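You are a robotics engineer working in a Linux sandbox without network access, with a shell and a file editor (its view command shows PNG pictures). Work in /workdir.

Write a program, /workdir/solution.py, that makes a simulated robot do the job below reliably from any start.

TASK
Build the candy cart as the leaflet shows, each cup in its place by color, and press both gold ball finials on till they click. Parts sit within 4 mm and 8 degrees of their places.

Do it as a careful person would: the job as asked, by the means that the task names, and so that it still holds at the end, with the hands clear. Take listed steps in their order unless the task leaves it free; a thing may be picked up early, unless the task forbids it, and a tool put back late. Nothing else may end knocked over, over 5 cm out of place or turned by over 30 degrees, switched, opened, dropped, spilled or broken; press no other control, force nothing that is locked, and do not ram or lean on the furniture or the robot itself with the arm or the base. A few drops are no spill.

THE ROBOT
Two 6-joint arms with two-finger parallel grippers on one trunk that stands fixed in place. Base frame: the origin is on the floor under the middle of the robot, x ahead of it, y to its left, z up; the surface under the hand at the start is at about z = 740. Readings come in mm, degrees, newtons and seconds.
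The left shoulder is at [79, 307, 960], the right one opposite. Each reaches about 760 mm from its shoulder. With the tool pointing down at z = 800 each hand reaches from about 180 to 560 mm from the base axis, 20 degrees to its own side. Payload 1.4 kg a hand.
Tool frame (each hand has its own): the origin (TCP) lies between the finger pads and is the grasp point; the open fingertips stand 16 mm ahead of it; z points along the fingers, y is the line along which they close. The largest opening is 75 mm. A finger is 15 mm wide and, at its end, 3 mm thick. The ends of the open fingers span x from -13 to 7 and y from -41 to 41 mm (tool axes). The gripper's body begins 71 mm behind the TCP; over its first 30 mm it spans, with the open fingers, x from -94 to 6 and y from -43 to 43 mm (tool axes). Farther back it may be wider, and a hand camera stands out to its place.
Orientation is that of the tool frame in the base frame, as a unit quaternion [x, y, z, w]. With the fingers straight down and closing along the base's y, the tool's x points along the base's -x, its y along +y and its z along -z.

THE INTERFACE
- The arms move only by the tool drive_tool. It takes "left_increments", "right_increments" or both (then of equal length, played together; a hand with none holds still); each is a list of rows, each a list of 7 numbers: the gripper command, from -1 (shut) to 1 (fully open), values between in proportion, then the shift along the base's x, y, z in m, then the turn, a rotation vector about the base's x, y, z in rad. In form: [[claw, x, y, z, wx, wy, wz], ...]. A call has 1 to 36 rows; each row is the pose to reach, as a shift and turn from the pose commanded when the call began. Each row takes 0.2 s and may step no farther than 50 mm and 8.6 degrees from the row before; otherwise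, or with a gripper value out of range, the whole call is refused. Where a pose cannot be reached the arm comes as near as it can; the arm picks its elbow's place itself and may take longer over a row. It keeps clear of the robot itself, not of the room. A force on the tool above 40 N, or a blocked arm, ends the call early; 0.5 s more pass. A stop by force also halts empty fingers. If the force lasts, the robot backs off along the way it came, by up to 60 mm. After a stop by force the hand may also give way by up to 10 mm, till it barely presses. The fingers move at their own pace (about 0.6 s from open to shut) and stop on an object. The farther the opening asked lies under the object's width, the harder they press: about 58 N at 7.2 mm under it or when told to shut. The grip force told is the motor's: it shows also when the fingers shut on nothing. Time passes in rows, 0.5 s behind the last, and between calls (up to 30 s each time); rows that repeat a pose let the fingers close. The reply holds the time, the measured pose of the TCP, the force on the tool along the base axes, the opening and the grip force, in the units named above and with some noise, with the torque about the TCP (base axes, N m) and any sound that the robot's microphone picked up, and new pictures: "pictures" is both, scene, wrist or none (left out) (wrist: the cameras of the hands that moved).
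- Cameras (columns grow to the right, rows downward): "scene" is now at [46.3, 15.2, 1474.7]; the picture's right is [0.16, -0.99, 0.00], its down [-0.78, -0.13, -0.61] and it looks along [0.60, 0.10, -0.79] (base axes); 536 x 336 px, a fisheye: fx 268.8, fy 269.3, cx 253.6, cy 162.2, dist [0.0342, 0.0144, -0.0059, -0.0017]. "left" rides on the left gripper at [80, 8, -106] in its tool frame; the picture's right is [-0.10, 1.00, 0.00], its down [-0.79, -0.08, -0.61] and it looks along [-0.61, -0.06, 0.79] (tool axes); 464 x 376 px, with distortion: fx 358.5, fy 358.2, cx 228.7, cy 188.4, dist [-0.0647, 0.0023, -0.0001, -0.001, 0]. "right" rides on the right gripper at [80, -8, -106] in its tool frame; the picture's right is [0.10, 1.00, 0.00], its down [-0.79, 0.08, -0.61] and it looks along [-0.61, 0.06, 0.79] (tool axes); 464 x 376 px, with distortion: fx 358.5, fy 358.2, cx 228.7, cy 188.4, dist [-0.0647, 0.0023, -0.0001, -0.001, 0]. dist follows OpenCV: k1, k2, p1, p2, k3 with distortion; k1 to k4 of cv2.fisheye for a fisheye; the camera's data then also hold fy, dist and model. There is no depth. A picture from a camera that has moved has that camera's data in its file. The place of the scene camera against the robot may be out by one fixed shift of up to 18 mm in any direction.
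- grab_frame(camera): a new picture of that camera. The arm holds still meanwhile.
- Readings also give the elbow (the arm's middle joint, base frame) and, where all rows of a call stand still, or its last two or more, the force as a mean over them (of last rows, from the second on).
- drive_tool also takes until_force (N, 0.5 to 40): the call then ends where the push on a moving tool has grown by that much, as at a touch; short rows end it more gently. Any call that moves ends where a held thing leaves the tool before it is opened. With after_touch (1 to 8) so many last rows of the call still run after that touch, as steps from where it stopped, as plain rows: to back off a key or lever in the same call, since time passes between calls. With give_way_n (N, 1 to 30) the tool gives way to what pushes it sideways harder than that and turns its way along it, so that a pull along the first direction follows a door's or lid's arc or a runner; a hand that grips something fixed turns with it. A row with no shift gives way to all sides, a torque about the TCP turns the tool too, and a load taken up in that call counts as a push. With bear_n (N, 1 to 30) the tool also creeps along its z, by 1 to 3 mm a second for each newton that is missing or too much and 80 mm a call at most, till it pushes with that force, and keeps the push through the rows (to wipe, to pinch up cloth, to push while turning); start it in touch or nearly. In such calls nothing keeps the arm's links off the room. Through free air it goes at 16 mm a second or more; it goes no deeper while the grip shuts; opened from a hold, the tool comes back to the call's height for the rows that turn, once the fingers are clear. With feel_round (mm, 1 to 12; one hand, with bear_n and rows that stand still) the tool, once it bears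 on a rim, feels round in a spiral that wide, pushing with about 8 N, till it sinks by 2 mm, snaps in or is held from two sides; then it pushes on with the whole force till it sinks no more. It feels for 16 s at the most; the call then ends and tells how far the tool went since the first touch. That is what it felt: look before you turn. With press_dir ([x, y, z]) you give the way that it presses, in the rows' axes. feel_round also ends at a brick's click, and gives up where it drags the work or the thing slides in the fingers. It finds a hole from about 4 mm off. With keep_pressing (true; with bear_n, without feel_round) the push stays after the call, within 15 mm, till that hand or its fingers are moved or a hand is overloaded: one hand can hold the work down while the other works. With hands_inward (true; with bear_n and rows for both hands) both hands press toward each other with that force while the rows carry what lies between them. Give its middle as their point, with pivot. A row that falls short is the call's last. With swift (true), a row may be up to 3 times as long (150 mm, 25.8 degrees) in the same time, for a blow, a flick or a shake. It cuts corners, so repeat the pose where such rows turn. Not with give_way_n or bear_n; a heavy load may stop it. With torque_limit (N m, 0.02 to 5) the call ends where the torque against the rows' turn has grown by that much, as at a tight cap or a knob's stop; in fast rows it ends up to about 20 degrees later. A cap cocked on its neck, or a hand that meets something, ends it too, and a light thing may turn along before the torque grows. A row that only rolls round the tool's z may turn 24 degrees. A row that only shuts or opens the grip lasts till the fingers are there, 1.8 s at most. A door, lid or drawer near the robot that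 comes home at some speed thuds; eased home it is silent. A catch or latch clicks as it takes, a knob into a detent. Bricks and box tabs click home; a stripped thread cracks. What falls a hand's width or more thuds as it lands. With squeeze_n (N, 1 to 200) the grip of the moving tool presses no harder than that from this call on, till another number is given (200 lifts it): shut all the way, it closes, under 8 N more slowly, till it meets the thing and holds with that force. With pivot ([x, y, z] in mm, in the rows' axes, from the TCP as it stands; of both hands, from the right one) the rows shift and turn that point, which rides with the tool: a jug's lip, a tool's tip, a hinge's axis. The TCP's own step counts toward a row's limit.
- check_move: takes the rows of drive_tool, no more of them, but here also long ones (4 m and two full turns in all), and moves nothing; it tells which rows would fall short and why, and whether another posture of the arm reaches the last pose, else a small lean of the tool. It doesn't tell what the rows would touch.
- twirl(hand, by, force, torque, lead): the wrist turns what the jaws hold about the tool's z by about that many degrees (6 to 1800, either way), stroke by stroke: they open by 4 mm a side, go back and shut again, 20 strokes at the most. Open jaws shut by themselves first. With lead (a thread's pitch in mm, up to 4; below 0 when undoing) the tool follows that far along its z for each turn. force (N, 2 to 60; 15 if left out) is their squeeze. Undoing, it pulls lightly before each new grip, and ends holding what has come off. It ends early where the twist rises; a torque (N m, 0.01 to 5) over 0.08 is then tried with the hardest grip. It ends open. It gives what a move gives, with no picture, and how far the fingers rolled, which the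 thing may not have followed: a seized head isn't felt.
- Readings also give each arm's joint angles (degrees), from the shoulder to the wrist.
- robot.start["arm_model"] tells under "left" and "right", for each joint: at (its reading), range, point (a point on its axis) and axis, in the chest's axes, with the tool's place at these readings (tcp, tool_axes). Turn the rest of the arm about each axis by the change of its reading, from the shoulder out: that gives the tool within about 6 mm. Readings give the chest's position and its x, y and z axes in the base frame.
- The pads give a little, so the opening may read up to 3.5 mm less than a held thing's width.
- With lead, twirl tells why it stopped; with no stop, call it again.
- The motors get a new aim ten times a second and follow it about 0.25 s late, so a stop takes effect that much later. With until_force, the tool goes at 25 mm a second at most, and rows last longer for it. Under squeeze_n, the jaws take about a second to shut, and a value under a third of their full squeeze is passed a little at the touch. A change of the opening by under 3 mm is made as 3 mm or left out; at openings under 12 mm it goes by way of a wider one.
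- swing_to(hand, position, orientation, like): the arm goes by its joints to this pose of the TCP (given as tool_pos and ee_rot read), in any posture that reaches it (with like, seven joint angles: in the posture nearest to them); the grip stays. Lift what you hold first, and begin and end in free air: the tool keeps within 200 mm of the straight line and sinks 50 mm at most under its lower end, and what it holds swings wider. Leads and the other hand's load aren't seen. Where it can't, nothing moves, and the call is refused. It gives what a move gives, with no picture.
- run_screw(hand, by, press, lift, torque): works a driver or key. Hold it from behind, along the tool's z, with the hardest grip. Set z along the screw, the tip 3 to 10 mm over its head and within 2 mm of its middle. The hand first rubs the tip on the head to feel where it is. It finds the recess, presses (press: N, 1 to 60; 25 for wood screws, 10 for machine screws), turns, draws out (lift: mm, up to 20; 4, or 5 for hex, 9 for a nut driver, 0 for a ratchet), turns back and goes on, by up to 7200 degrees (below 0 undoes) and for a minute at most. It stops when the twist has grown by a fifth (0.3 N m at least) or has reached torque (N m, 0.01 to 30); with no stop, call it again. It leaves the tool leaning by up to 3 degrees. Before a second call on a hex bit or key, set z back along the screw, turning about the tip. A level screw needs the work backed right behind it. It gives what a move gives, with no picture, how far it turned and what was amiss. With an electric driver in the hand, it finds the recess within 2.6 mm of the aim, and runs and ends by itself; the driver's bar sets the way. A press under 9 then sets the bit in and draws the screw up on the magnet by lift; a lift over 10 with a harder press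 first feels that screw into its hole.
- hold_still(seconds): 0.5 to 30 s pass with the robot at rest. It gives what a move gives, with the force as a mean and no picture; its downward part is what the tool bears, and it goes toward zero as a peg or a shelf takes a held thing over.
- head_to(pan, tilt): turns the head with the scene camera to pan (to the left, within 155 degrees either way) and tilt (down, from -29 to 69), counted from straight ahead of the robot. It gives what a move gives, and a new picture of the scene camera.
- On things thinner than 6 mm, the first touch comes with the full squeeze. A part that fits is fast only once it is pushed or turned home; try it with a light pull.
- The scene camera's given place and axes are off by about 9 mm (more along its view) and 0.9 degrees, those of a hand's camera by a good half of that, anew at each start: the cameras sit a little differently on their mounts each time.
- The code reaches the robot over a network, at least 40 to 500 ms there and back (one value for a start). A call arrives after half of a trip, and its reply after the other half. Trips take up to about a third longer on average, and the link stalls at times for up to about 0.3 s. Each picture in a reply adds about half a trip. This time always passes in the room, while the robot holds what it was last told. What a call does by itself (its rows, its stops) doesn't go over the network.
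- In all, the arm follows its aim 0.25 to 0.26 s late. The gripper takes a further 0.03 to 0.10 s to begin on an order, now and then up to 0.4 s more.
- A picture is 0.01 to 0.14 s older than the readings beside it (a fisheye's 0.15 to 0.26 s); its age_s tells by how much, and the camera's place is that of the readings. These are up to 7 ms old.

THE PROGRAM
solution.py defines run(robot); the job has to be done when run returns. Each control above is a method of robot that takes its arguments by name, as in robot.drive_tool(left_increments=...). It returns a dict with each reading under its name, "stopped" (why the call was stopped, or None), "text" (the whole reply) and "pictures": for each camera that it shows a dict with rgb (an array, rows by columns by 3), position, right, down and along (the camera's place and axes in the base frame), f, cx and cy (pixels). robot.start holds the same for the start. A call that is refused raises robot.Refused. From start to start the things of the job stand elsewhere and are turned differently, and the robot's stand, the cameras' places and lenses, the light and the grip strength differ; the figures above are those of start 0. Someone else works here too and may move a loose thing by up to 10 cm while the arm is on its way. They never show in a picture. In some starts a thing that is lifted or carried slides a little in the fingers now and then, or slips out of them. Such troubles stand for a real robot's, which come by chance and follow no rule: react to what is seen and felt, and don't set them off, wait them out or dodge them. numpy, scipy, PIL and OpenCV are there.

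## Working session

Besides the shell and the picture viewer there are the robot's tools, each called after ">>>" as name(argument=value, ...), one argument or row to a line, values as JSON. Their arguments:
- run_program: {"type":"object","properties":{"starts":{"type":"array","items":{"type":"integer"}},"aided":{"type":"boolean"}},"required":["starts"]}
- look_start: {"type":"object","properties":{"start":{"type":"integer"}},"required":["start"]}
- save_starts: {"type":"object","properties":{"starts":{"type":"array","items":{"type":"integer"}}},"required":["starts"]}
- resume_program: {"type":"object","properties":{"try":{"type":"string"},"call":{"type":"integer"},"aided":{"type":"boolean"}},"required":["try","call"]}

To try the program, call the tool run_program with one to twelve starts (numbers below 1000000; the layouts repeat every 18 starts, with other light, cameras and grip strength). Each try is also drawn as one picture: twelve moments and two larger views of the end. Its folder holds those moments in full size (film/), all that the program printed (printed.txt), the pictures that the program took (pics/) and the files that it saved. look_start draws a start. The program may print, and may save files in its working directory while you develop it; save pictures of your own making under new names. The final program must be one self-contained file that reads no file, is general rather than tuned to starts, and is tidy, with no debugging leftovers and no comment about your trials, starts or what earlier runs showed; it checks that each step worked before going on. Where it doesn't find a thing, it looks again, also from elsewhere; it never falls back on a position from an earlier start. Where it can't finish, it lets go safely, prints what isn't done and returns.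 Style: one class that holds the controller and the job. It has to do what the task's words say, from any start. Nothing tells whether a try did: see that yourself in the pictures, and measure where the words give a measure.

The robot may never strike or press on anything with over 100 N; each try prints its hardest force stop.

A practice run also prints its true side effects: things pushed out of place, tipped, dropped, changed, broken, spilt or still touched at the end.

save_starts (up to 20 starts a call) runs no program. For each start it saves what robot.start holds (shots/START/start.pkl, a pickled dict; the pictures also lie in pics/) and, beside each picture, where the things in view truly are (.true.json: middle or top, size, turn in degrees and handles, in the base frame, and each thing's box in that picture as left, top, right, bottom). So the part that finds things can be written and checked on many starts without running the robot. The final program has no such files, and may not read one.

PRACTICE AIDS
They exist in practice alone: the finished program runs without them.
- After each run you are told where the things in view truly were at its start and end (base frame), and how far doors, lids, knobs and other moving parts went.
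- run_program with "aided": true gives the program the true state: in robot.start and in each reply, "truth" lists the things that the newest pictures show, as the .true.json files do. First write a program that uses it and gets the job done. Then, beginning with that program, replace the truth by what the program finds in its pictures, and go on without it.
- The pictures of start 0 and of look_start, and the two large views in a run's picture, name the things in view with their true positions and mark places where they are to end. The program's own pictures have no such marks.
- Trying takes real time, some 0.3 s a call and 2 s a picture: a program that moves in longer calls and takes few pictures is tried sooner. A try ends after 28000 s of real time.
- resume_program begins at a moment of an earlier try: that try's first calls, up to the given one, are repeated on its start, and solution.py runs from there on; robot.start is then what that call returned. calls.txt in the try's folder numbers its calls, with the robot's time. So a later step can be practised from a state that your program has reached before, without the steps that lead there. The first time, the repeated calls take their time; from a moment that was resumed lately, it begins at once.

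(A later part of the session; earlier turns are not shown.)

```bash
cd /workdir; cat src/p1_math.py src/p2_mesh.py src/p3_vision.py
```

```text
import contextlib
import copy
import functools
import itertools
from types import SimpleNamespace

import cv2
import numpy as np
from scipy.linalg import block_diag
from scipy.ndimage import distance_transform_edt
from scipy.sparse import coo_matrix
from scipy.sparse.csgraph import connected_components, dijkstra
from scipy.spatial import ConvexHull
from scipy.spatial.transform import Rotation

# ---------------------------------------------------------------- rigid motions (mm, degrees)

X, Y, Z = np.eye(3)
norm, inv = np.linalg.norm, np.linalg.inv


def unit(v):
    v = np.asarray(v, float)
    return v / np.maximum(norm(v, axis=-1, keepdims=True), 1e-12)


def skew(v):
    return np.array([[0, -v[2], v[1]], [v[2], 0, -v[0]], [-v[1], v[0], 0.0]])


def pose(position=(0, 0, 0), rotation=None):
    frame = np.eye(4)
    frame[:3, 3] = position
    if rotation is not None:
        frame[:3, :3] = rotation
    return frame


def shift(x=0.0, y=0.0, z=0.0):
    return pose((x, y, z))


def turn(axis, degrees=None):
    """A turn about an axis; without degrees, the axis is a rotation vector in radians."""
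    size = np.sqrt(np.dot(axis, axis))
    angle = size if degrees is None else np.radians(degrees)
    k = skew(np.divide(axis, max(size, 1e-12)))
    return pose(rotation=np.eye(3) + np.sin(angle) * k + (1 - np.cos(angle)) * k @ k)


def turn_vector(frame):
    r = frame[:3, :3]
    v = np.array([r[2, 1] - r[1, 2], r[0, 2] - r[2, 0], r[1, 0] - r[0, 1]]) / 2
    sine, cosine = np.sqrt(v @ v), (np.trace(r) - 1) / 2
    if cosine < -0.99:
        return Rotation.from_matrix(r).as_rotvec()
    return v * (np.arctan2(sine, cosine) / sine if sine > 1e-9 else 1.0)


def moved(frame, step):
    """The frame after a step (shift, rotation vector) given in its own axes."""
    return frame @ pose(step[:3]) @ turn(step[3:])


def step_between(a, b):
    relative = inv(a) @ b
    return np.r_[relative[:3, 3], turn_vector(relative)]


def gap(a, b):
    """Distance and angle between two frames."""
    step = step_between(a, b)
    return norm(step[:3]), np.degrees(norm(step[3:]))


def carry(frame, points):
    return np.asarray(points, float) @ frame[:3, :3].T + frame[:3, 3]


def carry_all(frames, points):
    return points @ frames[:, :3, :3].transpose(0, 2, 1) + frames[:, None, :3, 3]


def heading(frame):
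    return np.degrees(np.arctan2(frame[1, 0], frame[0, 0]))


def wrap(degrees, period=360):
    return (degrees + period / 2) % period - period / 2


def aligning(a, b):
    """The smallest turn that takes direction a to direction b."""
    axis = np.cross(unit(a), unit(b))
    if norm(axis) < 1e-9:
        axis = np.cross(a, [0.3, 0.5, 0.8])
    return turn(axis, np.degrees(np.arccos(np.clip(unit(a) @ unit(b), -1, 1))))


def spread(mm, degrees):
    """The covariance of a step with these standard deviations."""
    return np.diag(np.r_[np.broadcast_to(mm, 3), np.radians(np.broadcast_to(degrees, 3))] ** 2)


def adjoint(frame):
    """Takes a step in the axes of `frame` to the same motion in the axes of its parent."""
    r = frame[:3, :3]
    return np.block([[r, skew(frame[:3, 3]) @ r], [np.zeros((3, 3)), r]])


# ---------------------------------------------------------------- building shapes
# A face is (outlines, colour): the first outline runs anticlockwise, the others are holes.

def ring(radius, x=0.0, y=0.0, count=24, start=0, end=None):
    angles = np.radians(np.arange(count) * 360 / count if end is None else np.linspace(start, end, count))
    return np.c_[x + radius * np.cos(angles), y + radius * np.sin(angles)]


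def oblong(length, width, x=0.0, y=0.0, corner=0.0):
    signs = ((1, 1), (-1, 1), (-1, -1), (1, -1))
    return np.vstack([ring(corner, x + a * (length / 2 - corner), y + b * (width / 2 - corner),
                           5 if corner else 1, 90 * k, 90 * k + 90) for k, (a, b) in enumerate(signs)])


def mirrored(half):
    """A whole outline from its right half, which runs upward."""
    half = np.array(half, float)
    return np.vstack([half, (half[half[:, 0] > 0] * [-1, 1])[::-1]])


def at_height(outline, z):
    return np.c_[outline, np.full(len(outline), z)]


def prism(outline, low, high, colour, rim=None, holes=()):
    outlines = [np.array(outline, float)] + [np.array(hole, float)[::-1] for hole in holes]
    faces = [([at_height(o, high) for o in outlines], colour),
             ([at_height(o[::-1], low) for o in outlines], colour)]
    for o in outlines:
        for a, b in zip(o, np.roll(o, -1, axis=0)):
            faces.append(([np.array([[*a, low], [*b, low], [*b, high], [*a, high]])], rim or colour))
    return faces


def lathe(profile, colour, count=24):
    """A turned body from (radius, height) points, which run upward on its outside."""
    faces = []
    for (r0, z0), (r1, z1) in zip(profile, profile[1:]):
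        a, b = at_height(ring(r0, count=count), z0), at_height(ring(r1, count=count), z1)
        if z0 == z1:
            outlines = [a, b[::-1]] if r0 > r1 else [b[::-1], a]
            faces.append((outlines[:2 if min(r0, r1) else 1], colour))
        else:
            faces += [([np.array([a[k - 1], a[k], b[k], b[k - 1]])], colour) for k in range(count)]
    return faces


def placed(frame, faces):
    return [([carry(frame, o) for o in outlines], colour) for outlines, colour in faces]


def solid(faces):
    """Joins faces into a mesh that knows its edges and its smooth patches."""
    index, points, loops, normals, owners = {}, [], [], [], {}
    for number, (outlines, _) in enumerate(faces):
        loops.append([])
        for outline in outlines:
            loop = [index.setdefault(tuple(key), len(index)) for key in np.round(outline * 100).astype(int)]
            for k, point in zip(loop, outline):
                if k == len(points):
                    points.append(point)
            loops[-1].append(np.array(loop))
            for a, b in zip(loop, loop[1:] + loop[:1]):
                if a != b:
                    owners.setdefault((min(a, b), max(a, b)), []).append(number)
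        normals.append(np.cross(outlines[0], np.roll(outlines[0], -1, axis=0)).sum(0))
    points, normals = np.array(points), unit(normals)
    colours = np.array([colour for _, colour in faces], float)
    ends = np.array(list(owners))
    sides = np.array([(o[0], o[-1]) for o in owners.values()])
    one, two = sides.T
    smooth = ((normals[one] * normals[two]).sum(1) > 0.82) & (colours[one] == colours[two]).all(1) & (one != two)
    links = coo_matrix((np.ones(smooth.sum()), (one[smooth], two[smooth])), (len(faces),) * 2)
    return SimpleNamespace(points=points, loops=loops, normals=normals, colours=colours, ends=ends, sides=sides,
                           anchors=points[[face[0][0] for face in loops]], smooth=smooth,
                           patches=connected_components(links, directed=False)[1],
                           corners=np.concatenate([face[0] for face in loops]),
                           starts=np.cumsum([0] + [len(face[0]) for face in loops[:-1]]))


# ---------------------------------------------------------------- fitting shapes to pictures
# A body is (mesh, frame), with the frame given in the camera's axes.

MAT = (84, 104, 87)


def make_view(picture):
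    """A picture without its lens distortion, with the gradients that the edge fits need."""
    height, width = picture["rgb"].shape[:2]
    lens = np.array([[picture["f"], 0, picture["cx"]], [0, picture.get("fy", picture["f"]), picture["cy"]], [0, 0, 1.0]])
    dist = np.array(picture.get("dist", np.zeros(5)), float)
    fisheye = picture.get("model") == "fisheye"
    f = picture["f"] * (1.15 if fisheye else 1)
    size = (int(width * 1.6), int(height * 1.45)) if fisheye else (width + 16, height + 12)
    centre = np.array([picture["cx"] / width * size[0], picture["cy"] / height * size[1]])
    pinhole = np.array([[f, 0, centre[0]], [0, f, centre[1]], [0, 0, 1.0]])
    u, v = (cv2.fisheye if fisheye else cv2).initUndistortRectifyMap(lens, dist, np.eye(3), pinhole, size, cv2.CV_32FC1)
    image = cv2.remap(picture["rgb"].astype(np.float32), u, v, cv2.INTER_CUBIC, borderMode=cv2.BORDER_REPLICATE)
    image = cv2.GaussianBlur(np.maximum(image, 0), (0, 0), 0.7)
    level = cv2.GaussianBlur(image.mean(2), (0, 0), 2.0)[..., None] + 20
    slopes = [cv2.Scharr(image, cv2.CV_32F, a, 1 - a) / 32 for a in (1, 0)]
    axes = Rotation.from_matrix(np.array([picture[k] for k in ("right", "down", "along")]).T).as_matrix()
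    return SimpleNamespace(image=image, level=level, slopes=slopes, f=f, centre=centre, size=np.array(size),
                           valid=(u > 1) & (u < width - 2) & (v > 1) & (v < height - 2),
                           frame=pose(picture["position"], axes))


def project(view, points):
    return points[..., :2] / np.maximum(points[..., 2:], 1.0) * view.f + view.centre


def rays(view, pixels):
    flat = (np.asarray(pixels, float) - view.centre) / view.f
    return np.concatenate([flat, np.ones(flat.shape[:-1] + (1,))], -1)


def pick(image, pixels):
    """Values of an image between its pixels."""
    flat = pixels.reshape(len(pixels), -1, 2).astype(np.float32)
    values = cv2.remap(image, flat, None, cv2.INTER_LINEAR, borderMode=cv2.BORDER_REPLICATE)
    return values.reshape(pixels.shape[:-1] + (-1,))


def render(view, bodies, onto=None):
    """Draws bodies: for each pixel its nearness (1 / depth) and the face seen there (0 is the bare table)."""
    if onto is None:
        onto = SimpleNamespace(near=np.zeros(view.valid.shape, np.float32), face=np.zeros(view.valid.shape, np.int32),
                               colours=np.array([MAT], float), patches=np.zeros(1, int))
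    near, seen, colours, patches, firsts = onto.near.copy(), onto.face.copy(), [onto.colours], [onto.patches], []
    across, down = [((np.arange(n) - c) / view.f).astype(np.float32) for n, c in zip(view.size, view.centre)]
    for mesh, frame in bodies:
        first = sum(map(len, patches))
        firsts.append(first)
        points, normals = carry(frame, mesh.points), mesh.normals @ frame[:3, :3].T
        offsets = (normals * carry(frame, mesh.anchors)).sum(1)
        colours.append(mesh.colours * (0.48 + 0.52 * np.maximum(normals @ view.frame[2, :3], -0.2))[:, None])
        patches.append(mesh.patches + first)
        pixels = np.c_[project(view, points), points[:, 2]]
        low, high = [op.reduceat(pixels[mesh.corners], mesh.starts) for op in (np.minimum, np.maximum)]
        boxes = np.c_[np.maximum(low[:, :2], 0), np.minimum(high[:, :2] + 2, view.size)].astype(int)
        fine = np.round(np.clip(pixels[:, :2], -3e4, 3e4) * 16).astype(np.int32)
        for k in np.flatnonzero((offsets < 0) & (low[:, 2] > 8) & (boxes[:, :2] < boxes[:, 2:]).all(1)):
            x0, y0, x1, y1 = boxes[k]
            mask = np.zeros((y1 - y0, x1 - x0), np.uint8)
            cv2.fillPoly(mask, [fine[loop] - (16 * x0, 16 * y0) for loop in mesh.loops[k]], 1, shift=4)
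            a, b, c = (normals[k] / offsets[k]).tolist()
            nearness = np.minimum((a * across[x0:x1] + c) + b * down[y0:y1, None], 1 / low[k, 2])
            front = (nearness > near[y0:y1, x0:x1]) & mask.view(bool)
            near[y0:y1, x0:x1][front] = nearness[front]
            seen[y0:y1, x0:x1][front] = first + k
    return SimpleNamespace(near=near, face=seen, colours=np.vstack(colours), patches=np.concatenate(patches), firsts=firsts)


def tinted(colours):
    """Colours with their tint enlarged, since light and shade change it least."""
    grey = colours.mean(-1, keepdims=True)
    return grey + 2.5 * (colours - grey)


def visible_edges(view, bodies, drawn, spacing):
    """Points along the edges that the drawing shows, with their normals and the step in colour expected there."""
    found = []
    for (mesh, frame), first in zip(bodies, drawn.firsts):
        points = carry(frame, mesh.points)
        front = ((mesh.normals @ frame[:3, :3].T) * carry(frame, mesh.anchors)).sum(1) < 0
        one, two = front[mesh.sides.T]
        edges = np.flatnonzero(np.where(mesh.smooth, one != two, one | two) & (points[mesh.ends, 2] > 8).all(1))
        a, b = points[mesh.ends[edges].T]
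        runs = project(view, b) - project(view, a)
        lengths = np.minimum(norm(runs, axis=1), 900) + 1e-6
        marks = np.arange(spacing / 2, lengths.sum(), spacing)
        k = np.searchsorted(np.cumsum(lengths), marks)
        part = 1 - (np.cumsum(lengths)[k] - marks) / lengths[k]
        spots = a[k] + part[:, None] * (b - a)[k]
        normals = unit(runs[k, ::-1] * [1, -1])
        beside = np.round(project(view, spots) + np.array([-1.7, 1.7])[:, None, None] * normals).astype(int)
        u, v = np.clip(beside, 0, view.size - 1).transpose(2, 0, 1)
        faces = drawn.face[v, u]
        patches, own = drawn.patches[faces], mesh.patches[mesh.sides[edges[k]].T] + first
        mine = (patches == own[0]) | (patches == own[1])
        keep = (view.valid[v, u] & (drawn.near[v, u] * (spots[:, 2] - np.where(mine, 12, 3)) < 1)).all(0)
        keep &= (patches[0] != patches[1]) & mine.any(0)
        colours = drawn.colours[faces]
        step = tinted(colours[1] - colours[0]) / (colours.mean((0, 2))[:, None] + 20)
        found.append([value[keep] for value in (spots, normals, step, edges[k], part)])
    spots, normals, step, edges, part = map(np.concatenate, zip(*found))
    return SimpleNamespace(spots=spots, normals=normals, step=step, edges=edges, part=part)


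def edge_strength(view, edges, pixels):
    """How well the picture shows each edge at its row of pixels (0 to 1), and the size of the gradient there."""
    gx, gy = pick(view.slopes[0], pixels), pick(view.slopes[1], pixels)
    nx, ny = edges.normals.T[:, :, None, None]
    across, along = tinted(gx * nx + gy * ny), tinted(gy * nx - gx * ny)
    size = np.sqrt((across ** 2).sum(2)) + 1e-6
    contrast = size / pick(view.level, pixels)[..., 0]
    agreement = (across * unit(edges.step)[:, None]).sum(2) / size
    doubt = 0.1 + 0.6 * np.exp(-(edges.step ** 2).sum(1) / 0.25)[:, None]
    straight = size ** 2 / (size ** 2 + 2 * (along ** 2).sum(2))
    return contrast ** 2 / (contrast ** 2 + 0.006) * straight * (doubt + (1 - doubt) * np.clip(agreement + 0.3, 0, 1)), size


def edge_peaks(view, edges, reach):
    """The three likeliest places of each edge along its normal: offsets in pixels, and strengths."""
    offsets = np.arange(-reach - 1, reach + 2.0)
    pixels = project(view, edges.spots)[:, None] + offsets[:, None] * edges.normals[:, None]
    strength, size = edge_strength(view, edges, pixels)
    before, here, after = size[:, :-2], size[:, 1:-1], size[:, 2:]
    strength = strength[:, 1:-1] * ((here >= before) & (here > after))
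    places = offsets[1:-1] + np.clip((after - before) / (2 * np.maximum(2 * here - before - after, 1e-6)), -0.5, 0.5)
    best = np.argsort(-strength, axis=1)[:, :3]
    return np.take_along_axis(places, best, 1), np.take_along_axis(strength, best, 1)


def edge_jacobian(view, frame, local, normals):
    """How far each edge point moves along its normal for a step of the frame."""
    points = carry(frame, local)
    slope = np.c_[normals, -(normals * points[:, :2]).sum(1) / points[:, 2]] * (view.f / points[:, 2:])
    slope = slope @ frame[:3, :3]
    return np.c_[slope, np.cross(local, slope)]


def match_weights(misses, strengths, width):
    """Shares each edge among its peaks: the mean miss and how much it counts."""
    likely = strengths * np.exp(-0.5 * (misses / width) ** 2)
    total = likely.sum(1) + 1e-9
    return (likely * misses).sum(1) / total, total / (total + 0.25)


def settle(view, edges, drawn_at, frame, guess, stiffness, reach):
    """Moves a frame till the edges, which were drawn at another frame, lie on the picture's."""
    local = carry(inv(drawn_at), edges.spots)
    edges = SimpleNamespace(spots=carry(frame, local), normals=edges.normals, step=edges.step)
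    origin = project(view, edges.spots)
    places, strengths = edge_peaks(view, edges, reach)
    for width in np.geomspace(max(reach / 2, 1.2), 0.8, 4 + reach):
        now = ((project(view, carry(frame, local)) - origin) * edges.normals).sum(1)
        misses, weights = match_weights(places - now[:, None], strengths, width)
        jacobian = edge_jacobian(view, frame, local, edges.normals)
        weighted = jacobian.T * weights / (1.5 * width) ** 2
        information = weighted @ jacobian + stiffness
        frame = moved(frame, np.linalg.solve(information, weighted @ misses + stiffness @ step_between(frame, guess)))
    off = step_between(frame, guess)
    hits = (strengths * np.exp(-0.5 * (places - now[:, None]) ** 2)).max(1)
    return SimpleNamespace(frame=frame, cov=inv(information), score=hits.mean(), count=len(hits), strain=off @ stiffness @ off)


def best_shifts(view, edges, reach, count):
    """The shifts in the picture at which the edges match best."""
    stride = 2 if reach > 8 else 1
    steps = np.arange(-(reach // stride), reach // stride + 1) * stride
    shifts = np.stack(np.meshgrid(steps, steps), -1).reshape(-1, 2)
    some = np.linspace(0, len(edges.spots) - 1, min(len(edges.spots), 130)).astype(int)
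    few = SimpleNamespace(normals=edges.normals[some], step=edges.step[some])
    scores = edge_strength(view, few, project(view, edges.spots[some])[:, None] + shifts)[0].mean(0)
    table = cv2.GaussianBlur(scores.reshape(len(steps), -1), (0, 0), 0.7)
    peaks = np.flatnonzero(table == cv2.dilate(table, np.ones((5, 5))))
    return shifts[peaks[np.argsort(-table.ravel()[peaks])[:count]]]


def merit(result):
    return result.score - 0.004 * result.strain


def fit(view, parts, guess, cov, behind=None, search=0, start=None):
    """Fits rigid parts, each a (mesh, place), whose common frame is near `guess` with covariance `cov`.

    `behind` is a drawing of everything else; `search` is how many pixels the guess may be off.
    The result holds the frame, its covariance and a score: the share of the edges that were found.
    """
    stiffness = inv(cov)
    result = SimpleNamespace(frame=guess if start is None else start)
    for k, reach in enumerate((12, 6, 4, 3)[0 if search > 15 else 1 if search else 2:]):
        frame = result.frame
        bodies = [(mesh, frame @ place) for mesh, place in parts]
        edges = visible_edges(view, bodies, render(view, bodies, behind), 3.0)
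        if len(edges.spots) < 8:
            return SimpleNamespace(frame=guess, cov=cov, score=0.0, count=0, strain=0.0)
        starts = [frame]
        if search and not k:
            depth = np.median(edges.spots[:, 2])
            starts = [shift(*(s * depth / view.f)) @ frame for s in best_shifts(view, edges, int(search), 4)]
        result = max((settle(view, edges, frame, begin, guess, stiffness, reach) for begin in starts), key=merit)
    return result


# ---------------------------------------------------------------- searching the table by colour

WORKPLACE = np.array([(165, -580), (860, 580)])


def around(frame):
    """The part of the workplace in which to look for a thing that was last at this frame."""
    return np.clip(frame[:2, 3], WORKPLACE[0] + 170, WORKPLACE[1] - 170) + [[-170], [170]]


def balanced(view):
    """The logarithm of a picture that is balanced on the green mat."""
    logs = np.log(view.image + 10)
    excess = np.where(view.valid, logs[..., 1] - np.maximum(logs[..., 0], logs[..., 2]), -1)
    green = excess >= min(0.06, np.percentile(excess, 97))
    return logs - np.float32(np.median(logs[green], 0) - np.log(np.add(MAT, 10)))


def likeness(tones, colour):
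    """How much each pixel looks like a colour, or like its pixel in a drawing (0 to 1)."""
    wanted, third = np.log(np.float32(colour) + 10), np.full(3, 1 / 3, np.float32)
    miss, vivid = tones - wanted, wanted - np.log(np.float32(MAT) + 10)
    light, leeway = miss @ third, 0.012 + 0.25 * (vivid ** 2 @ third - (vivid @ third) ** 2)
    return np.exp((light ** 2 - miss ** 2 @ third) / leeway - light ** 2 / 0.4)


def make_sight(view, camera, drawn):
    """What a search needs of a picture: how well the known things explain each pixel, and up to what height they hide it."""
    tones, (width, height) = balanced(view), view.size
    light = tones.mean(2)
    usual = likeness(tones, MAT) * np.exp(100 * (cv2.blur(light, (5, 5)) ** 2 - cv2.blur(light ** 2, (5, 5))))
    known = cv2.dilate(drawn.near, np.ones((5, 5))) > 0
    for offset in ((0, 0), (2, 2), (2, -2), (-2, 2), (-2, -2)):
        usual[known] = np.maximum(usual[known], likeness(tones[known], drawn.colours[np.roll(drawn.face, offset, (0, 1))[known]]))
    rise = rays(view, np.stack(np.meshgrid(range(width), range(height)), -1)) @ camera[2, :3]
    heights = np.where(drawn.near > 0, camera[2, 3] + rise / np.maximum(drawn.near, 1e-6), 0)
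    return SimpleNamespace(tones=tones, usual=usual, heights=np.where(view.valid, cv2.dilate(heights, np.ones((5, 5))), np.inf),
                           lens=np.c_[np.diag([view.f, view.f, 0])[:, :2], [*view.centre, 1]] @ inv(camera)[:3])


def table_outline(sight):
    """The part of the table that a picture shows, as rows (x, y, 1) that give a point's distance inside each edge."""
    grid = np.array([[5, 0, 100], [0, 5, -700], [0, 0, TABLE], [0, 0, 1.0]])
    green = np.float32((sight.tones[..., 1] - sight.tones[..., ::2].max(2) > 0.08) & (sight.heights < TABLE))
    green = cv2.warpPerspective(green, sight.lens @ grid, (160, 280), flags=cv2.WARP_INVERSE_MAP) > 0.5
    _, labels, sizes, _ = cv2.connectedComponentsWithStats(cv2.morphologyEx(np.uint8(green), cv2.MORPH_OPEN, np.ones((5, 5))))
    return -ConvexHull(np.argwhere((labels > 0) & (sizes[labels, 4] > 400))[:, ::-1] * 5 + grid[:2, 2]).equations


def probes(bodies, radius):
    """Points that tell bodies from above, as (x, y, z, colour, inside): some on them, and some around them."""
    cell, far = max(radius / 50, 0.7), 2e4
    view = SimpleNamespace(f=far / cell, centre=np.array([110, 110]), size=np.array([221, 221]),
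                           valid=np.ones((221, 221), bool), frame=shift(z=far) @ turn(X, 180))
    drawn = render(view, [(mesh, inv(view.frame) @ frame) for mesh, frame in bodies])
    away, (rows, columns) = distance_transform_edt(drawn.face == 0, return_indices=True)
    found = []
    for inside, mask, count in ((True, away == 0, 60), (False, np.abs(away * cell - 6 - radius / 20) < cell, 30)):
        v, u = np.nonzero(mask)
        for k in np.random.default_rng(0).permutation(len(v))[:count]:
            nearest = rows[v[k], u[k]], columns[v[k], u[k]]
            colour = tuple(np.round(drawn.colours[drawn.face[nearest]] / 12) * 12)
            found.append((cell * (u[k] - 110), cell * (110 - v[k]), 6 * round((far - 1 / drawn.near[nearest]) / 6), colour, inside))
    return found


def sweep(sights, bodies, radius, period, area):
    """The likeliest places of bodies within an area, as (score, frame)."""
    cell = np.clip(radius / 14, 2.5, 8)
    border = int(2.2 * radius / cell) + 4
    inner = (np.ptp(area, axis=0) / cell).astype(int)
    corner, points = area[0] - border * cell, probes(bodies, radius)
    maps = {point[2:]: np.zeros((*(inner[::-1] + 2 * border), 2), np.float32) for point in points}
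    for sight in sights:
        evidence = {colour: likeness(sight.tones, colour) - sight.usual for colour in {point[3] for point in points}}
        for (z, colour, inside), total in maps.items():
            plane = sight.lens @ [[cell, 0, corner[0]], [0, cell, corner[1]], [0, 0, z], [0, 0, 1]]
            clear = np.float32(sight.heights < z)
            total += cv2.warpPerspective(np.dstack([evidence[colour] * clear * (1 if inside else -1), clear]), plane,
                                         total.shape[1::-1], flags=cv2.WARP_INVERSE_MAP | cv2.INTER_LINEAR)
    maps = {key: total[..., 0] / np.maximum(total[..., 1], min(len(sights), 1.6)) for key, total in maps.items()}
    yaws, scores = np.arange(0, period, np.clip(500 / radius, 4, 20)), []
    for yaw in yaws:
        parts = np.zeros((2, *inner[::-1]), np.float32)
        for point in points:
            u, v = np.round(turn(Z, yaw)[:2, :2] @ point[:2] / cell).astype(int) + border
            parts[int(point[4])] += maps[point[2:]][v:v + inner[1], u:u + inner[0]]
        scores.append(parts[1] / 90 + np.minimum(parts[0] / 90, parts[1] / 120))
    scores, places = np.array(scores), []
    for _ in range(6):
        k, v, u = np.unravel_index(scores.argmax(), scores.shape)
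        places.append((scores[k, v, u], shift(*area[0] + cell * np.array([u, v])) @ turn(Z, yaws[k])))
        near = int(max(radius / 4, 14) / cell)
        scores[np.abs(wrap(yaws - yaws[k], period)) < 50, max(v - near, 0):v + near + 1, max(u - near, 0):u + near + 1] = -1
    return places
```

```bash
cd /workdir; cat src/p4_kit.py src/p5_arm.py
```

```text
# ---------------------------------------------------------------- the kit

TABLE = 740.0
WOOD, BURNT, DOWEL, GOLD = (205, 177, 126), (64, 53, 42), (210, 150, 95), (200, 163, 65)
WHITE, PINK, MDF, TAB, DARK = (225, 218, 200), (205, 125, 140), (148, 130, 102), (100, 80, 62), (60, 60, 58)
ROSE, SNOW = (222, 140, 168), (222, 217, 210)
SAME = np.eye(4)
FACING_Y = turn(X, 90)
ACROSS = turn(Z, 90)
FACING_X = ACROSS @ FACING_Y
DOWN = turn(Y, 180)
HALF_TURNS = np.array([SAME, turn(Z, 180)])
YAWS = np.array([turn(Z, angle) for angle in range(0, 360, 15)])
SPINS = np.array([turn(Y, angle) @ flip for angle in range(0, 360, 15) for flip in HALF_TURNS])


def block(length, width, low, high, x=0.0, y=0.0, corner=0.0, frame=SAME):
    """A box with rounded upright edges that stands for part of a thing when clearances are checked."""
    return frame @ shift(x, y, (low + high) / 2), [length / 2 - corner, width / 2 - corner, (high - low) / 2, corner, 0]


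def drum(radius, low, high, x=0.0, y=0.0, frame=SAME):
    return block(2 * radius, 2 * radius, low, high, x, y, radius, frame)


def pinches(point, width, tilts=range(-30, 56, 10), frame=SAME, cost=0.0, pad=8.0):
    """Grips that close along y with the pads on a point; a tilt above zero lowers the camera's side."""
    return [SimpleNamespace(frame=frame @ pose(point) @ turn(Y, -tilt) @ DOWN @ shift(z=-pad), width=width,
                            cost=cost + abs(tilt - 10) / 100) for tilt in tilts]


def kind(faces, blocks, grips=(), turns=HALF_TURNS, rests=(SAME,), squeeze=200, rough=0.1, flat=1, tips=180, needs=0.3):
    """A kind of thing: `turns` leave it unchanged, `rests` are the ways in which it may lie on the table,
    its shape is known to within `rough`, and it `needs` that share of its edges in a picture to count as seen."""
    mesh = solid(faces)
    a, b = mesh.points[mesh.ends.T]
    along = np.vstack([a + part * (b - a) for part in np.linspace(0, 1, 9)])
    cell = max(4.0, np.ptp(along, axis=0).max() / 14)
    hull = along[np.unique(np.round(along / [cell, cell, cell / 2]), axis=0, return_index=True)[1]]
    middle = (along.min(0) + along.max(0)) / 2
    for grip in grips:
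        x, y, z = carry(inv(grip.frame), along).T
        grip.depth = 15 - z[(x < 8) & (x > -25) & (np.abs(y) < grip.width / 2 + 8)].min()
    return SimpleNamespace(mesh=mesh, blocks=blocks, hull=hull, middle=middle, radius=norm(along - middle, axis=1).max(),
                           grips=grips, turns=turns, squeeze=squeeze, rough=rough, flat=flat, tips=tips, needs=needs,
                           shows=1 - np.abs(unit(turn_vector(turns[2]))) if len(turns) > 2 else 1,
                           rests=[shift(z=TABLE - carry(rest, along)[:, 2].min()) @ rest for rest in rests])


def plate(outline, thickness, colour, rim=None, holes=(), frame=FACING_Y):
    return placed(frame, prism(outline, -thickness / 2, thickness / 2, colour, rim, holes))


def tab(width, depth, thickness, x=0.0):
    return plate(mirrored([(width / 2 - 1.3, -depth), (width / 2, 1.3 - depth), (width / 2, -0.05)]) + [x, 0], thickness, TAB)


def make_deck():
    recesses = [ring(18.6, x) for x in (-54, 0, 54)]
    slots = [oblong(20.2, 6, x, y) for x in (-48, 48) for y in (-39, 39)] + [oblong(6, 28.3, x) for x in (-95, 95)]
    faces = prism(oblong(214.3, 96.3, corner=4.8), -11.8, 0, WOOD, BURNT, recesses + slots)
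    faces += [([at_height(recess, -5.7)], WOOD) for recess in recesses]
    faces += prism(oblong(13.6, 96, 30), -29.4, -11.9, WOOD)
    axle = shift(30, 0, -19.3) @ FACING_Y
    faces += placed(axle, lathe([(0, -82.2), (4.9, -82.2), (5.9, -81.2), (5.9, -48), (5.9, 48), (5.9, 81.2), (4.9, 82.2), (0, 82.2)], DOWEL))
    blocks = [block(214, 96, -12, -9), drum(6, -82, 82, frame=axle), block(14, 96, -30, -12, 30)]
    leg = [(-44, -66), (-32, -66), (-24, -32), (24, -32), (32, -66), (44, -66), (40, -11.8), (-40, -11.8)]
    hook = [(-153, 0), (-130, -8), (-107.2, -12), (-107.2, 0), (-128, 4.1), (-130, 22.2), (-133, 22.2), (-135.5, 17.2),
            (-135.5, 7.1), (-146.5, 7.1), (-146.5, 17.2), (-149, 22.2), (-152.2, 22.2)]
    for side in (-1, 1):
        faces += plate(leg, 6, WOOD, BURNT, frame=shift(87 * side) @ FACING_X)
        faces += plate(hook, 6, WOOD, BURNT, frame=shift(y=33 * side) @ FACING_Y)
        faces.append(([at_height(ring(2.45, 30, 73 * side, 16), -13.3)], (40, 25, 15)))
        blocks += [block(6, 88, -66, -12, 87 * side), block(25, 6, -8, 22, -140.5, 33 * side), block(22, 6, -12, 3, -118, 33 * side),
                   block(214, 29, -9, 0, 0, 33.5 * side), block(34, 38, -9, 0, 90 * side)]
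    grips = [grip for x in (-27, 27) for yaw in (-90, 90) for grip in pinches((0, 0, 3.2), 17, range(0, 51, 10), shift(x) @ turn(Z, yaw))]
    return kind(faces, blocks, grips, SAME[None], tips=12, needs=0.38)


def make_wheel():
    windows = [np.vstack([ring(36.9, count=6, start=a + 3.5, end=a + 41.5), ring(13.1, count=2, start=a + 35, end=a + 10)])
               for a in range(0, 360, 45)]
    hub = lathe([(6.2, -7.6), (6.6, -8), (11, -8), (11, 8), (6.6, 8), (6.2, 7.6), (6.2, -7.6)], WHITE)
    faces = plate(ring(45, count=64), 5.9, PINK, BURNT, windows + [ring(9)]) + placed(FACING_Y, hub)
    return kind(faces, [drum(45, -3, 3, frame=FACING_Y), drum(11, -8, 8, frame=FACING_Y)],
                pinches((0, 0, 37), 6, (-25, 0, 25)), SPINS, [FACING_Y])


def make_pin():
    faces = lathe([(0, 0), (2.25, 0), (2.25, 10.8), (2.8, 10.85), (6.35, 14.1), (6.35, 25.2), (5.5, 27.5), (4, 29), (0, 29)], GOLD, 20)
    grips = pinches((1, 0, 20.5), 12.7) + pinches((1, 0, 24), 12.7, (-15, -10, -5, 0, 5), cost=0.5)
    grips += pinches((0, 0, 19.5), 12.7, (-90, -55, -48, 55, 65, 90, 105), cost=1, pad=12)
    return kind(faces, [drum(2.3, 0, 12), drum(6.4, 13, 29)], grips, YAWS, [SAME, FACING_Y, DOWN])


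def make_handle():
    knob = lathe([(4.8, 37.5), (5.8, 37.5), (9, 40.5), (9, 48.5), (6, 51.5), (0, 51.5)], GOLD, 20)
    faces = placed(FACING_Y, knob + placed(DOWN, knob) + lathe([(4.75, -37.5), (4.75, 37.5)], DOWEL, 20))
    blocks = [drum(r, low, high, frame=FACING_Y) for r, low, high in ((4.8, -38, 38), (9, 38, 51.5), (9, -51.5, -38))]
    return kind(faces, blocks, pinches((0, 0, 1), 9.6, frame=ACROSS), SPINS)


def make_cup(colour, candy):
    faces = lathe([(0, 0), (16.6, 0), (21.7, 34), (20, 29)], colour, 32) + lathe([(19.98, 29), (0, 29)], candy, 32)
    return kind(faces, [drum(19, 0, 17), drum(22, 17, 35)], pinches((0, 0, 27), 44), YAWS, squeeze=9, rough=0.5, flat=0, tips=15)


def make_rail():
    scallops = [ring(7, 14 * k, 17.3, 9, 0, 180)[:9 if k == -5 else 8] for k in range(5, -6, -1)]
    holes = [ring(2.2, 14 * k, 15.1, 12) for k in range(-5, 6)]
    faces = plate(np.vstack([[(-77, 0), (77, 0)], *scallops]), 5.9, WHITE, BURNT, holes)
    faces += tab(20, 10.8, 5.6, -48) + tab(20, 10.8, 5.6, 48)
    grips = [grip for x in (-21, -7, 7, 21) for grip in pinches((x, 0, 13), 6, cost=abs(x) / 50)]
    return kind(faces, [block(154, 6, 0, 24), block(116, 6, -11, 0)], grips, rests=[FACING_Y])


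def make_upright():
    widths = (22, 22, 21.6, 19.4, 16.4, 13.9, 13, 14, 16.5, 19.5, 21.6, 22, 22)
    star = np.where(np.arange(10)[:, None] % 2, 3.9, 8) * ring(1, count=10, start=90, end=414) + [0, 92]
    faces = plate(mirrored(np.c_[widths, np.linspace(0, 112.1, 13)]), 6, WHITE, BURNT, [star]) + tab(28, 10.6, 5.7)
    faces += lathe([(2.85, 112.15), (2.85, 127.7), (2.1, 128.5), (0, 128.5)], DOWEL, 16)
    blocks = [block(44, 6, -11, 35), block(32, 6, 35, 77), block(44, 6, 77, 112), drum(3, 112, 129)]
    grips = pinches((0, 0, 74), 6) + pinches((0, 0, 100), 6, cost=0.2) + pinches((0, 0, 104), 44, frame=ACROSS, cost=0.2)
    return kind(faces, blocks, grips, rests=[FACING_Y])


def make_canopy():
    faces = prism(oblong(234, 100), 0, 5.7, SNOW, BURNT, [ring(3.4, x, 0, 16) for x in (-95, 95)])[1:]
    for k in range(-6, 7):
        colour, holes = SNOW if k % 2 else ROSE, [ring(3.4, 19 * k, 0, 16)[::-1]] * (abs(k) == 5)
        faces.append(([at_height(outline, 5.7) for outline in [oblong(18, 100, 18 * k)] + holes], colour))
        flap = np.vstack([ring(8.98, 18 * k, -8.3, 7, 180, 360), [(18 * k + 8.98, -0.03), (18 * k - 8.98, -0.03)]])
        for y in (-49, 49):
            faces += plate(flap, 2, colour, frame=shift(y=y) @ FACING_Y)
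    faces += prism(oblong(64, 22, corner=3), 5.75, 21.8, SNOW, None, [oblong(22.5, 4.6)])
    faces.append(([at_height(oblong(22.55, 4.65), 20.8)], (90, 90, 85)))
    blocks = [block(234, 100, 0, 6), block(64, 22, 6, 22), block(234, 2, -17, 0, 0, -49), block(234, 2, -17, 0, 0, 49)]
    grips = [grip for x in (-16, -8, 0, 8) for grip in pinches((x, 0, 16.5), 22, range(-20, 51, 10), cost=abs(x) / 10)]
    grips += pinches((0, 0, 16), 64, range(-20, 51, 10), ACROSS, 0.5)
    return kind(faces, blocks, grips, needs=0.45)


def make_ball():
    faces = lathe([(3.2, 8), (3.2, 0), (7.25, 0), (9.2, 2), (10.5, 4.5), (11.2, 7.5), (11.45, 11), (11.05, 14.5), (9.85, 17.5),
                   (7.7, 20), (4.3, 22), (0, 22)], GOLD)
    return kind(faces, [drum(11.5, 5, 16), drum(9, 0, 22)], pinches((0, 0, 11), 23), YAWS, flat=0)


def make_board():
    outline = mirrored([(15.8, 0), (16.5, 1.7), (21.2, 2.3), (25.2, 5.5), (27.4, 9.1), (27.9, 12.5), (26.9, 17.2), (25.4, 23),
                        (26.6, 26.9), (30, 29.8), (26.7, 32.5), (25.5, 36.5), (26.6, 41.5), (27.9, 46.9), (27.2, 51.6),
                        (24.5, 55), (20.9, 57.3), (16.5, 57.7), (11.8, 56.4), (7.7, 55.3), (3.8, 55.8), (0, 59.7)])
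    return kind(plate(outline, 4, DARK, TAB) + tab(22, 9.5, 3.8), [block(58, 4, 0, 59), block(22, 4, -10, 0)],
                pinches((0, 0, 30), 4, range(-40, 61, 10)), rests=[FACING_Y])


def make_cradle():
    faces = prism(oblong(28, 66), 0, 1, MDF)
    for y in (-29, 29):
        faces += plate(mirrored([(11, 1.05), (11, 20), (5.8, 20), (5.8, 16.3)]), 7.4, MDF, frame=shift(y=y) @ FACING_Y)
    return kind(faces, [block(28, 68, 0, 2), block(22, 8, 0, 20, 0, -29), block(22, 8, 0, 20, 0, 29)], rough=1.5)


def make_stand():
    holes = [ring(2.7, -60.5, 0, 12), ring(2.7, -105, 0, 12), oblong(22.5, 4.6)]
    return kind(prism(oblong(172, 44.5, -42.6, 0, 3), -18, 0, MDF, BURNT, holes), [block(172, 45, -18, 0, -42.6)], turns=SAME[None], rough=0.5)


def make_rack():
    return kind(prism(oblong(249, 210, 104.5, 0, 3), -18, 0, MDF, BURNT), [block(249, 210, -18, 0, 104.5)], turns=SAME[None], rough=0.5)


def make_leaflet():
    sheet = turn(Y, 30) @ shift(z=153.5) @ FACING_X
    return kind(plate(oblong(429, 307), 1, (280, 275, 260), frame=sheet), [block(435, 312, -3, 60, frame=sheet), block(100, 435, 0, 190, 150)],
                turns=SAME[None], rough=6)


def make_beam():
    """The beam on which the arms are mounted."""
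    faces = [face for y in range(-385, 386, 110) for face in prism(oblong(110, 109.9, 108, y), 795, 861, DARK)]
    return kind(faces, [block(300, 880, 790, 862, 14)])


KINDS = {"deck": make_deck(), "wheel": make_wheel(), "pin": make_pin(), "handle": make_handle(),
         "teal": make_cup((50, 125, 117), (180, 182, 174)), "orange": make_cup((190, 113, 44), (165, 140, 55)),
         "purple": make_cup((105, 72, 135), (165, 115, 133)), "rail": make_rail(), "upright": make_upright(),
         "canopy": make_canopy(), "ball": make_ball(), "board": make_board(), "cradle": make_cradle(),
         "stand": make_stand(), "rack": make_rack(), "leaflet": make_leaflet(), "beam": make_beam()}


def seat(frame, depth, way=Z, base="deck", span=20, play=0.4, length=X):
    """Where a part belongs on its base. It goes in against `way`, for `depth` mm; it has to be lined up
    to within `play`, as far as `span` from its middle along its `length`."""
    return SimpleNamespace(frame=frame, depth=depth, way=way, base=base, out=way * (depth + 10), span=span, play=play, length=length)


LEAFLET = {"wheel": [seat(shift(30, 57 * side, -19.3), 33, side * Y, play=0.7) for side in (-1, 1)],
           "pin": [seat(shift(30, 73 * side, -24.4), 11) for side in (-1, 1)],
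           "handle": [seat(shift(-141, 0, 11.9), 15, span=35, play=0.7, length=Y)],
           **{cup: [seat(shift(x, 0, -5.7), 6, play=0.7)] for cup, x in (("teal", -54), ("orange", 0), ("purple", 54))},
           "rail": [seat(shift(y=39 * side), 11, span=55) for side in (-1, 1)],
           "upright": [seat(shift(95 * side) @ ACROSS, 11) for side in (-1, 1)],
           "canopy": [seat(shift(z=112.1), 16.4, span=95, play=0.6)],
           "ball": [seat(shift(95 * side, 0, 5.7), 11, base="canopy") for side in (-1, 1)],
           "board": [seat(shift(z=21.8), 10, base="canopy")]}
PIN_HOLES = [seat(shift(x, 0, -11), 11, base="stand") for x in (-60.5, -105)]
NAMES = {part: [part] if len(seats) == 1 else [part + " 1", part + " 2"] for part, seats in LEAFLET.items()}
ROOM = {"pin": (0, 0, 8), "ball": (0, 0, 14), "teal": (0, 0, 24), "orange": (0, 0, 24), "purple": (0, 0, 24), "handle": (9, 50, 2)}
PACKED = {**{f"wheel {k + 1}": ("rack", shift(0, y, 33) @ ACROSS) for k, y in enumerate((-52, 52))},
          **{f"rail {k + 1}": ("rack", shift(x) @ ACROSS) for k, x in enumerate((60, 120))},
          **{f"upright {k + 1}": ("rack", shift(185, y) @ ACROSS) for k, y in enumerate((-45, 45))},
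          "board": ("stand", SAME), "handle": ("cradle", shift(z=21))}


def finger_sections(opening):
    """Cross-sections of one finger in the tool's axes, from its root to its tip."""
    sizes = ((-59.5, -66, 8.2, 4, 24.4), (-47.6, -58.9, 5.8, 3, 22.6), (-21.4, -38.2, 6.2, 1.5, 11.3),
             (-8.7, -26.3, 5.2, 0.6, 7.4), (14.1, -6.8, 6.3, 0.1, 2.8), (15.3, -5.1, 1.3, 0.15, 1.2))
    return np.array([[(back, inner, z), (front, inner, z), (front, outer, z), (back, 0.6 * outer + 0.4 * inner, z)]
                     for z, back, front, inner, outer in sizes]) + [0, opening / 2, 0]


def make_finger(side):
    sections, faces = (finger_sections(0) * [1, side, 1])[:, ::side], []
    for a, b in zip(sections, sections[1:]):
        for k in range(4):
            faces += [([np.array([a[k - 1], a[k], b[k]])], DARK), ([np.array([a[k - 1], b[k], b[k - 1]])], DARK)]
    mesh = solid(faces + [([sections[0][::-1]], DARK), ([sections[-1]], DARK)])
    mesh.smooth[:], mesh.patches[:] = True, 0
    return mesh


FINGERS = {side: make_finger(side) for side in (-1, 1)}
GRIPPER = SimpleNamespace(middle=np.array([0, 0, -15.0]), radius=50, rough=0.5, needs=0.7)
SLIDER = (8, 0, -53)
# ---------------------------------------------------------------- the arms

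HANDS = ("left", "right")
OTHER = {"left": "right", "right": "left"}
JOINTS = [0, 1, 3, 4, 5, 6]
FAR, HOVER = 60.0, 10.0


def read_tool(reply, hand):
    return pose(reply[hand + "_tool_pos"], Rotation.from_quat(reply[hand + "_ee_rot"]).as_matrix())


def chain(mounts, postures):
    """The frames of the six links and of the tool, for each row of joint angles."""
    frames, frame = [], SAME
    for mount, angles in zip(mounts, np.radians(np.atleast_2d(postures)).T):
        spin = np.tile(SAME, (len(angles), 1, 1))
        spin[:, 0, 0] = spin[:, 1, 1] = np.cos(angles)
        spin[:, 1, 0], spin[:, 0, 1] = np.sin(angles), -np.sin(angles)
        frame = frame @ mount @ spin
        frames.append(frame)
    return np.stack(frames + [frame @ mounts[6]], 1)


def bends(arm, tools):
    """The six angles by which an arm of the drawn size is bent when its tool is at these frames."""
    wrist = tools[:, :3, :3] @ arm.wrist + tools[:, :3, 3] - arm.foot
    swing = np.arctan2(wrist[:, 1], wrist[:, 0])
    outward = np.c_[np.cos(swing), np.sin(swing), np.zeros(len(swing))]
    across, along = tools[:, :3, 0], tools[:, :3, 2]
    pitch = np.arctan2((along * outward).sum(1), -along[:, 2])
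    side = np.arcsin(np.clip(outward[:, 0] * along[:, 1] - outward[:, 1] * along[:, 0], -1, 1))
    inward = -np.cos(pitch)[:, None] * outward - np.sin(pitch)[:, None] * Z
    roll = np.arctan2((across * np.cross(along, inward)).sum(1), (across * inward).sum(1))
    offset, upper, fore, link = arm.lengths
    out, up = norm(wrist[:, :2], axis=1) - offset - link * np.sin(pitch), wrist[:, 2] + link * np.cos(pitch)
    span = np.hypot(out, up)
    elbow = np.arccos(np.clip((upper ** 2 + fore ** 2 - span ** 2) / (2 * upper * fore), -1, 1))
    shoulder = np.arctan2(up, out) + np.arccos(np.clip((upper ** 2 + span ** 2 - fore ** 2) / (2 * upper * span), -1, 1))
    return np.degrees(np.c_[swing, shoulder, elbow, pitch - shoulder - elbow, side, roll])


def solve(arm, mounts, tools):
    """Joint angles for these tool frames, and how many degrees they keep from the joints' ends (below 0: out of reach)."""
    aims = tools = np.reshape(tools, (-1, 4, 4))
    middle = arm.limits.mean(1)
    for _ in range(4):
        postures = wrap(arm.start + arm.signs * (bends(arm, aims) - arm.bent) - middle) + middle
        miss = inv(chain(mounts, postures)[:, 6]) @ tools
        aims = aims @ miss
    room = np.minimum(postures - arm.limits[:, 0], arm.limits[:, 1] - postures).min(1)
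    return postures, np.where(norm(miss[:, :3, 3], axis=1) < 1, room, -99)


def make_arm(start, hand):
    """An arm's chain of mounts, and balls that enclose it as (link, place on the link, radius)."""
    model, chest = start["arm_model"][hand], pose(start["chest position"], np.transpose(start["chest axes"]))
    posture, points = np.array(model["at"])[JOINTS], carry(chest, model["point"])[JOINTS]
    axes = unit(np.array(model["axis"])[JOINTS] @ chest[:3, :3].T)
    tool = chest @ pose(model["tcp"], Rotation.from_matrix(np.transpose(model["tool_axes"])).as_matrix())
    links = [pose(point) @ aligning(Z, axis) for point, axis in zip(points, axes)]
    mounts = [inv(a) @ b @ turn(Z, -angle) for a, b, angle in zip([SAME] + links, links + [tool], [*posture, 0])]
    _, shoulder, elbow, knuckle, motor, housing = points
    wrist, foot = housing + axes[5] * (axes[5] @ (motor - housing)), np.r_[points[0, :2], shoulder[2]]
    arm = SimpleNamespace(mounts=mounts, start=posture, limits=np.array(model["range"])[JOINTS], foot=foot,
                          wrist=carry(inv(tool), wrist), lengths=norm(np.diff([foot, shoulder, elbow, knuckle, wrist], axis=0), axis=1))
    arm.bent = bends(arm, tool[None])[0]
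    arm.signs = np.sign(np.diag(wrap(bends(arm, chain(mounts, posture + np.eye(6))[:, 6]) - arm.bent)))
    rise = np.cross(unit(knuckle - elbow), axes[2])
    balls = [(1, shoulder + part * (elbow - shoulder), 46) for part in np.linspace(0, 1, 6)]
    balls += [(2, elbow + part * (knuckle - elbow) + 60 * (1 - part) * rise, 46) for part in np.linspace(0, 1, 7)]
    balls += [(3, wrist + 1.3 * (motor - wrist), 42), (3, (knuckle + motor) / 2, 42), (3, wrist, 40)]
    arm.balls = [(link, carry(inv(links[link]), point), radius) for link, point, radius in balls]
    return arm


@functools.cache
def gripper_balls(opening):
    """Balls that enclose the gripper and its camera, with points over the fingers: their places and their radii."""
    balls = [(x, y, -80, 22) for x in (-76, -44, -12) for y in (-32, 0, 32)]
    balls += [(x, side * (opening / 2 + 10), -68, 17) for x in (-78, -55, -32, -9) for side in (-1, 1)]
    balls += [(-44, 0, -135, 36), (-44, 0, -108, 36), (5, 0, -128, 14), (30, 0, -124, 14), (55, 0, -120, 15), (86, 0, -114, 27)]
    sections = finger_sections(opening)[::-1]
    for z in (15.3, 14, 10, 5, 0, -6, -12, -19, -27, -36, -46, -58):
        corners = np.array([[np.interp(-z, -sections[:, 0, 2], values) for values in corner.T] for corner in sections.transpose(1, 0, 2)])
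        count = int(np.ceil((corners[1, 0] - corners[0, 0]) / 9)) + 1
        points = np.vstack([np.linspace(corners[2], corners[3], count), np.linspace(corners[0], corners[1], count)[::2]])
        balls += [(x, side * y, z, 0) for x, y, z in points for side in (-1, 1)]
    return np.array(balls)[:, :3], np.array(balls)[:, 3]


def grip_stations(shape, frame, out):
    """Tool frames by grip and turn for a thing at a frame: on it, drawn back from it, and with it moved by `out`."""
    tools = frame @ shape.turns[None] @ np.array([grip.frame for grip in shape.grips])[:, None]
    backs = np.array([[shift(z=-part * (grip.depth + HOVER)) for part in (0, 0.35, 1)] for grip in shape.grips])
    lifts = np.array([pose(part * out) for part in (0.5, 1)])
    return np.concatenate([tools[:, :, None] @ backs[:, None], lifts @ tools[:, :, None]], 2)


def penalty(margin):
    """The cost of keeping only so many mm or degrees from a limit."""
    return np.where(margin > 1, 4 / np.maximum(margin, 1), np.inf)


def crowding(shape, frame, stations, blocks, play, wanted=True):
    """The cost of how near the gripper, opened by `play`, comes to blocks at the stations of each grip and turn."""
    costs, own = np.full(stations.shape[:2], np.inf), [(frame @ place, size) for place, size in shape.blocks]
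    for width in {grip.width for grip in shape.grips}:
        chosen = np.isinf(costs) & wanted & np.array([grip.width == width for grip in shape.grips])[:, None]
        places, radii = gripper_balls(round(min(width + play, 75)))
        points = carry_all(stations[chosen].reshape(-1, 4, 4), places)
        touching = clearance(points, radii, own).reshape(-1, 5)[:, :3].min(1) < 1
        costs[chosen] = penalty(clearance(points, radii, blocks).reshape(-1, 5).min(1) * ~touching)
    return costs


def clearance(points, radii, blocks):
    """For each row of balls, the least distance to any block (FAR at the most)."""
    flat, sizes = points.reshape(-1, 3), np.broadcast_to(radii, points.shape[:2]).ravel()
    least, low, high = np.full(len(flat), FAR), flat.T - sizes - FAR / 2, flat.T + sizes + FAR / 2
    lowest, highest = low.min(1, initial=1e9), high.max(1, initial=-1e9)
    for frame, (a, b, c, corner, puff) in blocks:
        extent = np.abs(frame[:3, :3]) @ [a + corner, b + corner, c] + puff
        first, last = frame[:3, 3] - extent, frame[:3, 3] + extent
        if (first < highest).all() and (last > lowest).all():
            near = np.flatnonzero((low[2] < last[2]) & (high[1] > first[1]) & (low[1] < last[1]))
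            near = near[(high[0, near] > first[0]) & (low[0, near] < last[0])]
            x, y, z = (np.abs((flat[near] - frame[:3, 3]) @ frame[:3, :3]) - [a, b, c]).T
            side = np.hypot(np.maximum(x, 0), np.maximum(y, 0)) + np.minimum(np.maximum(x, y), 0) - corner
            distance = np.hypot(np.maximum(side, 0), np.maximum(z, 0)) + np.minimum(np.maximum(side, z), 0)
            least[near] = np.minimum(least[near], distance - puff - sizes[near])
    return least.reshape(points.shape[:2]).min(1)
```

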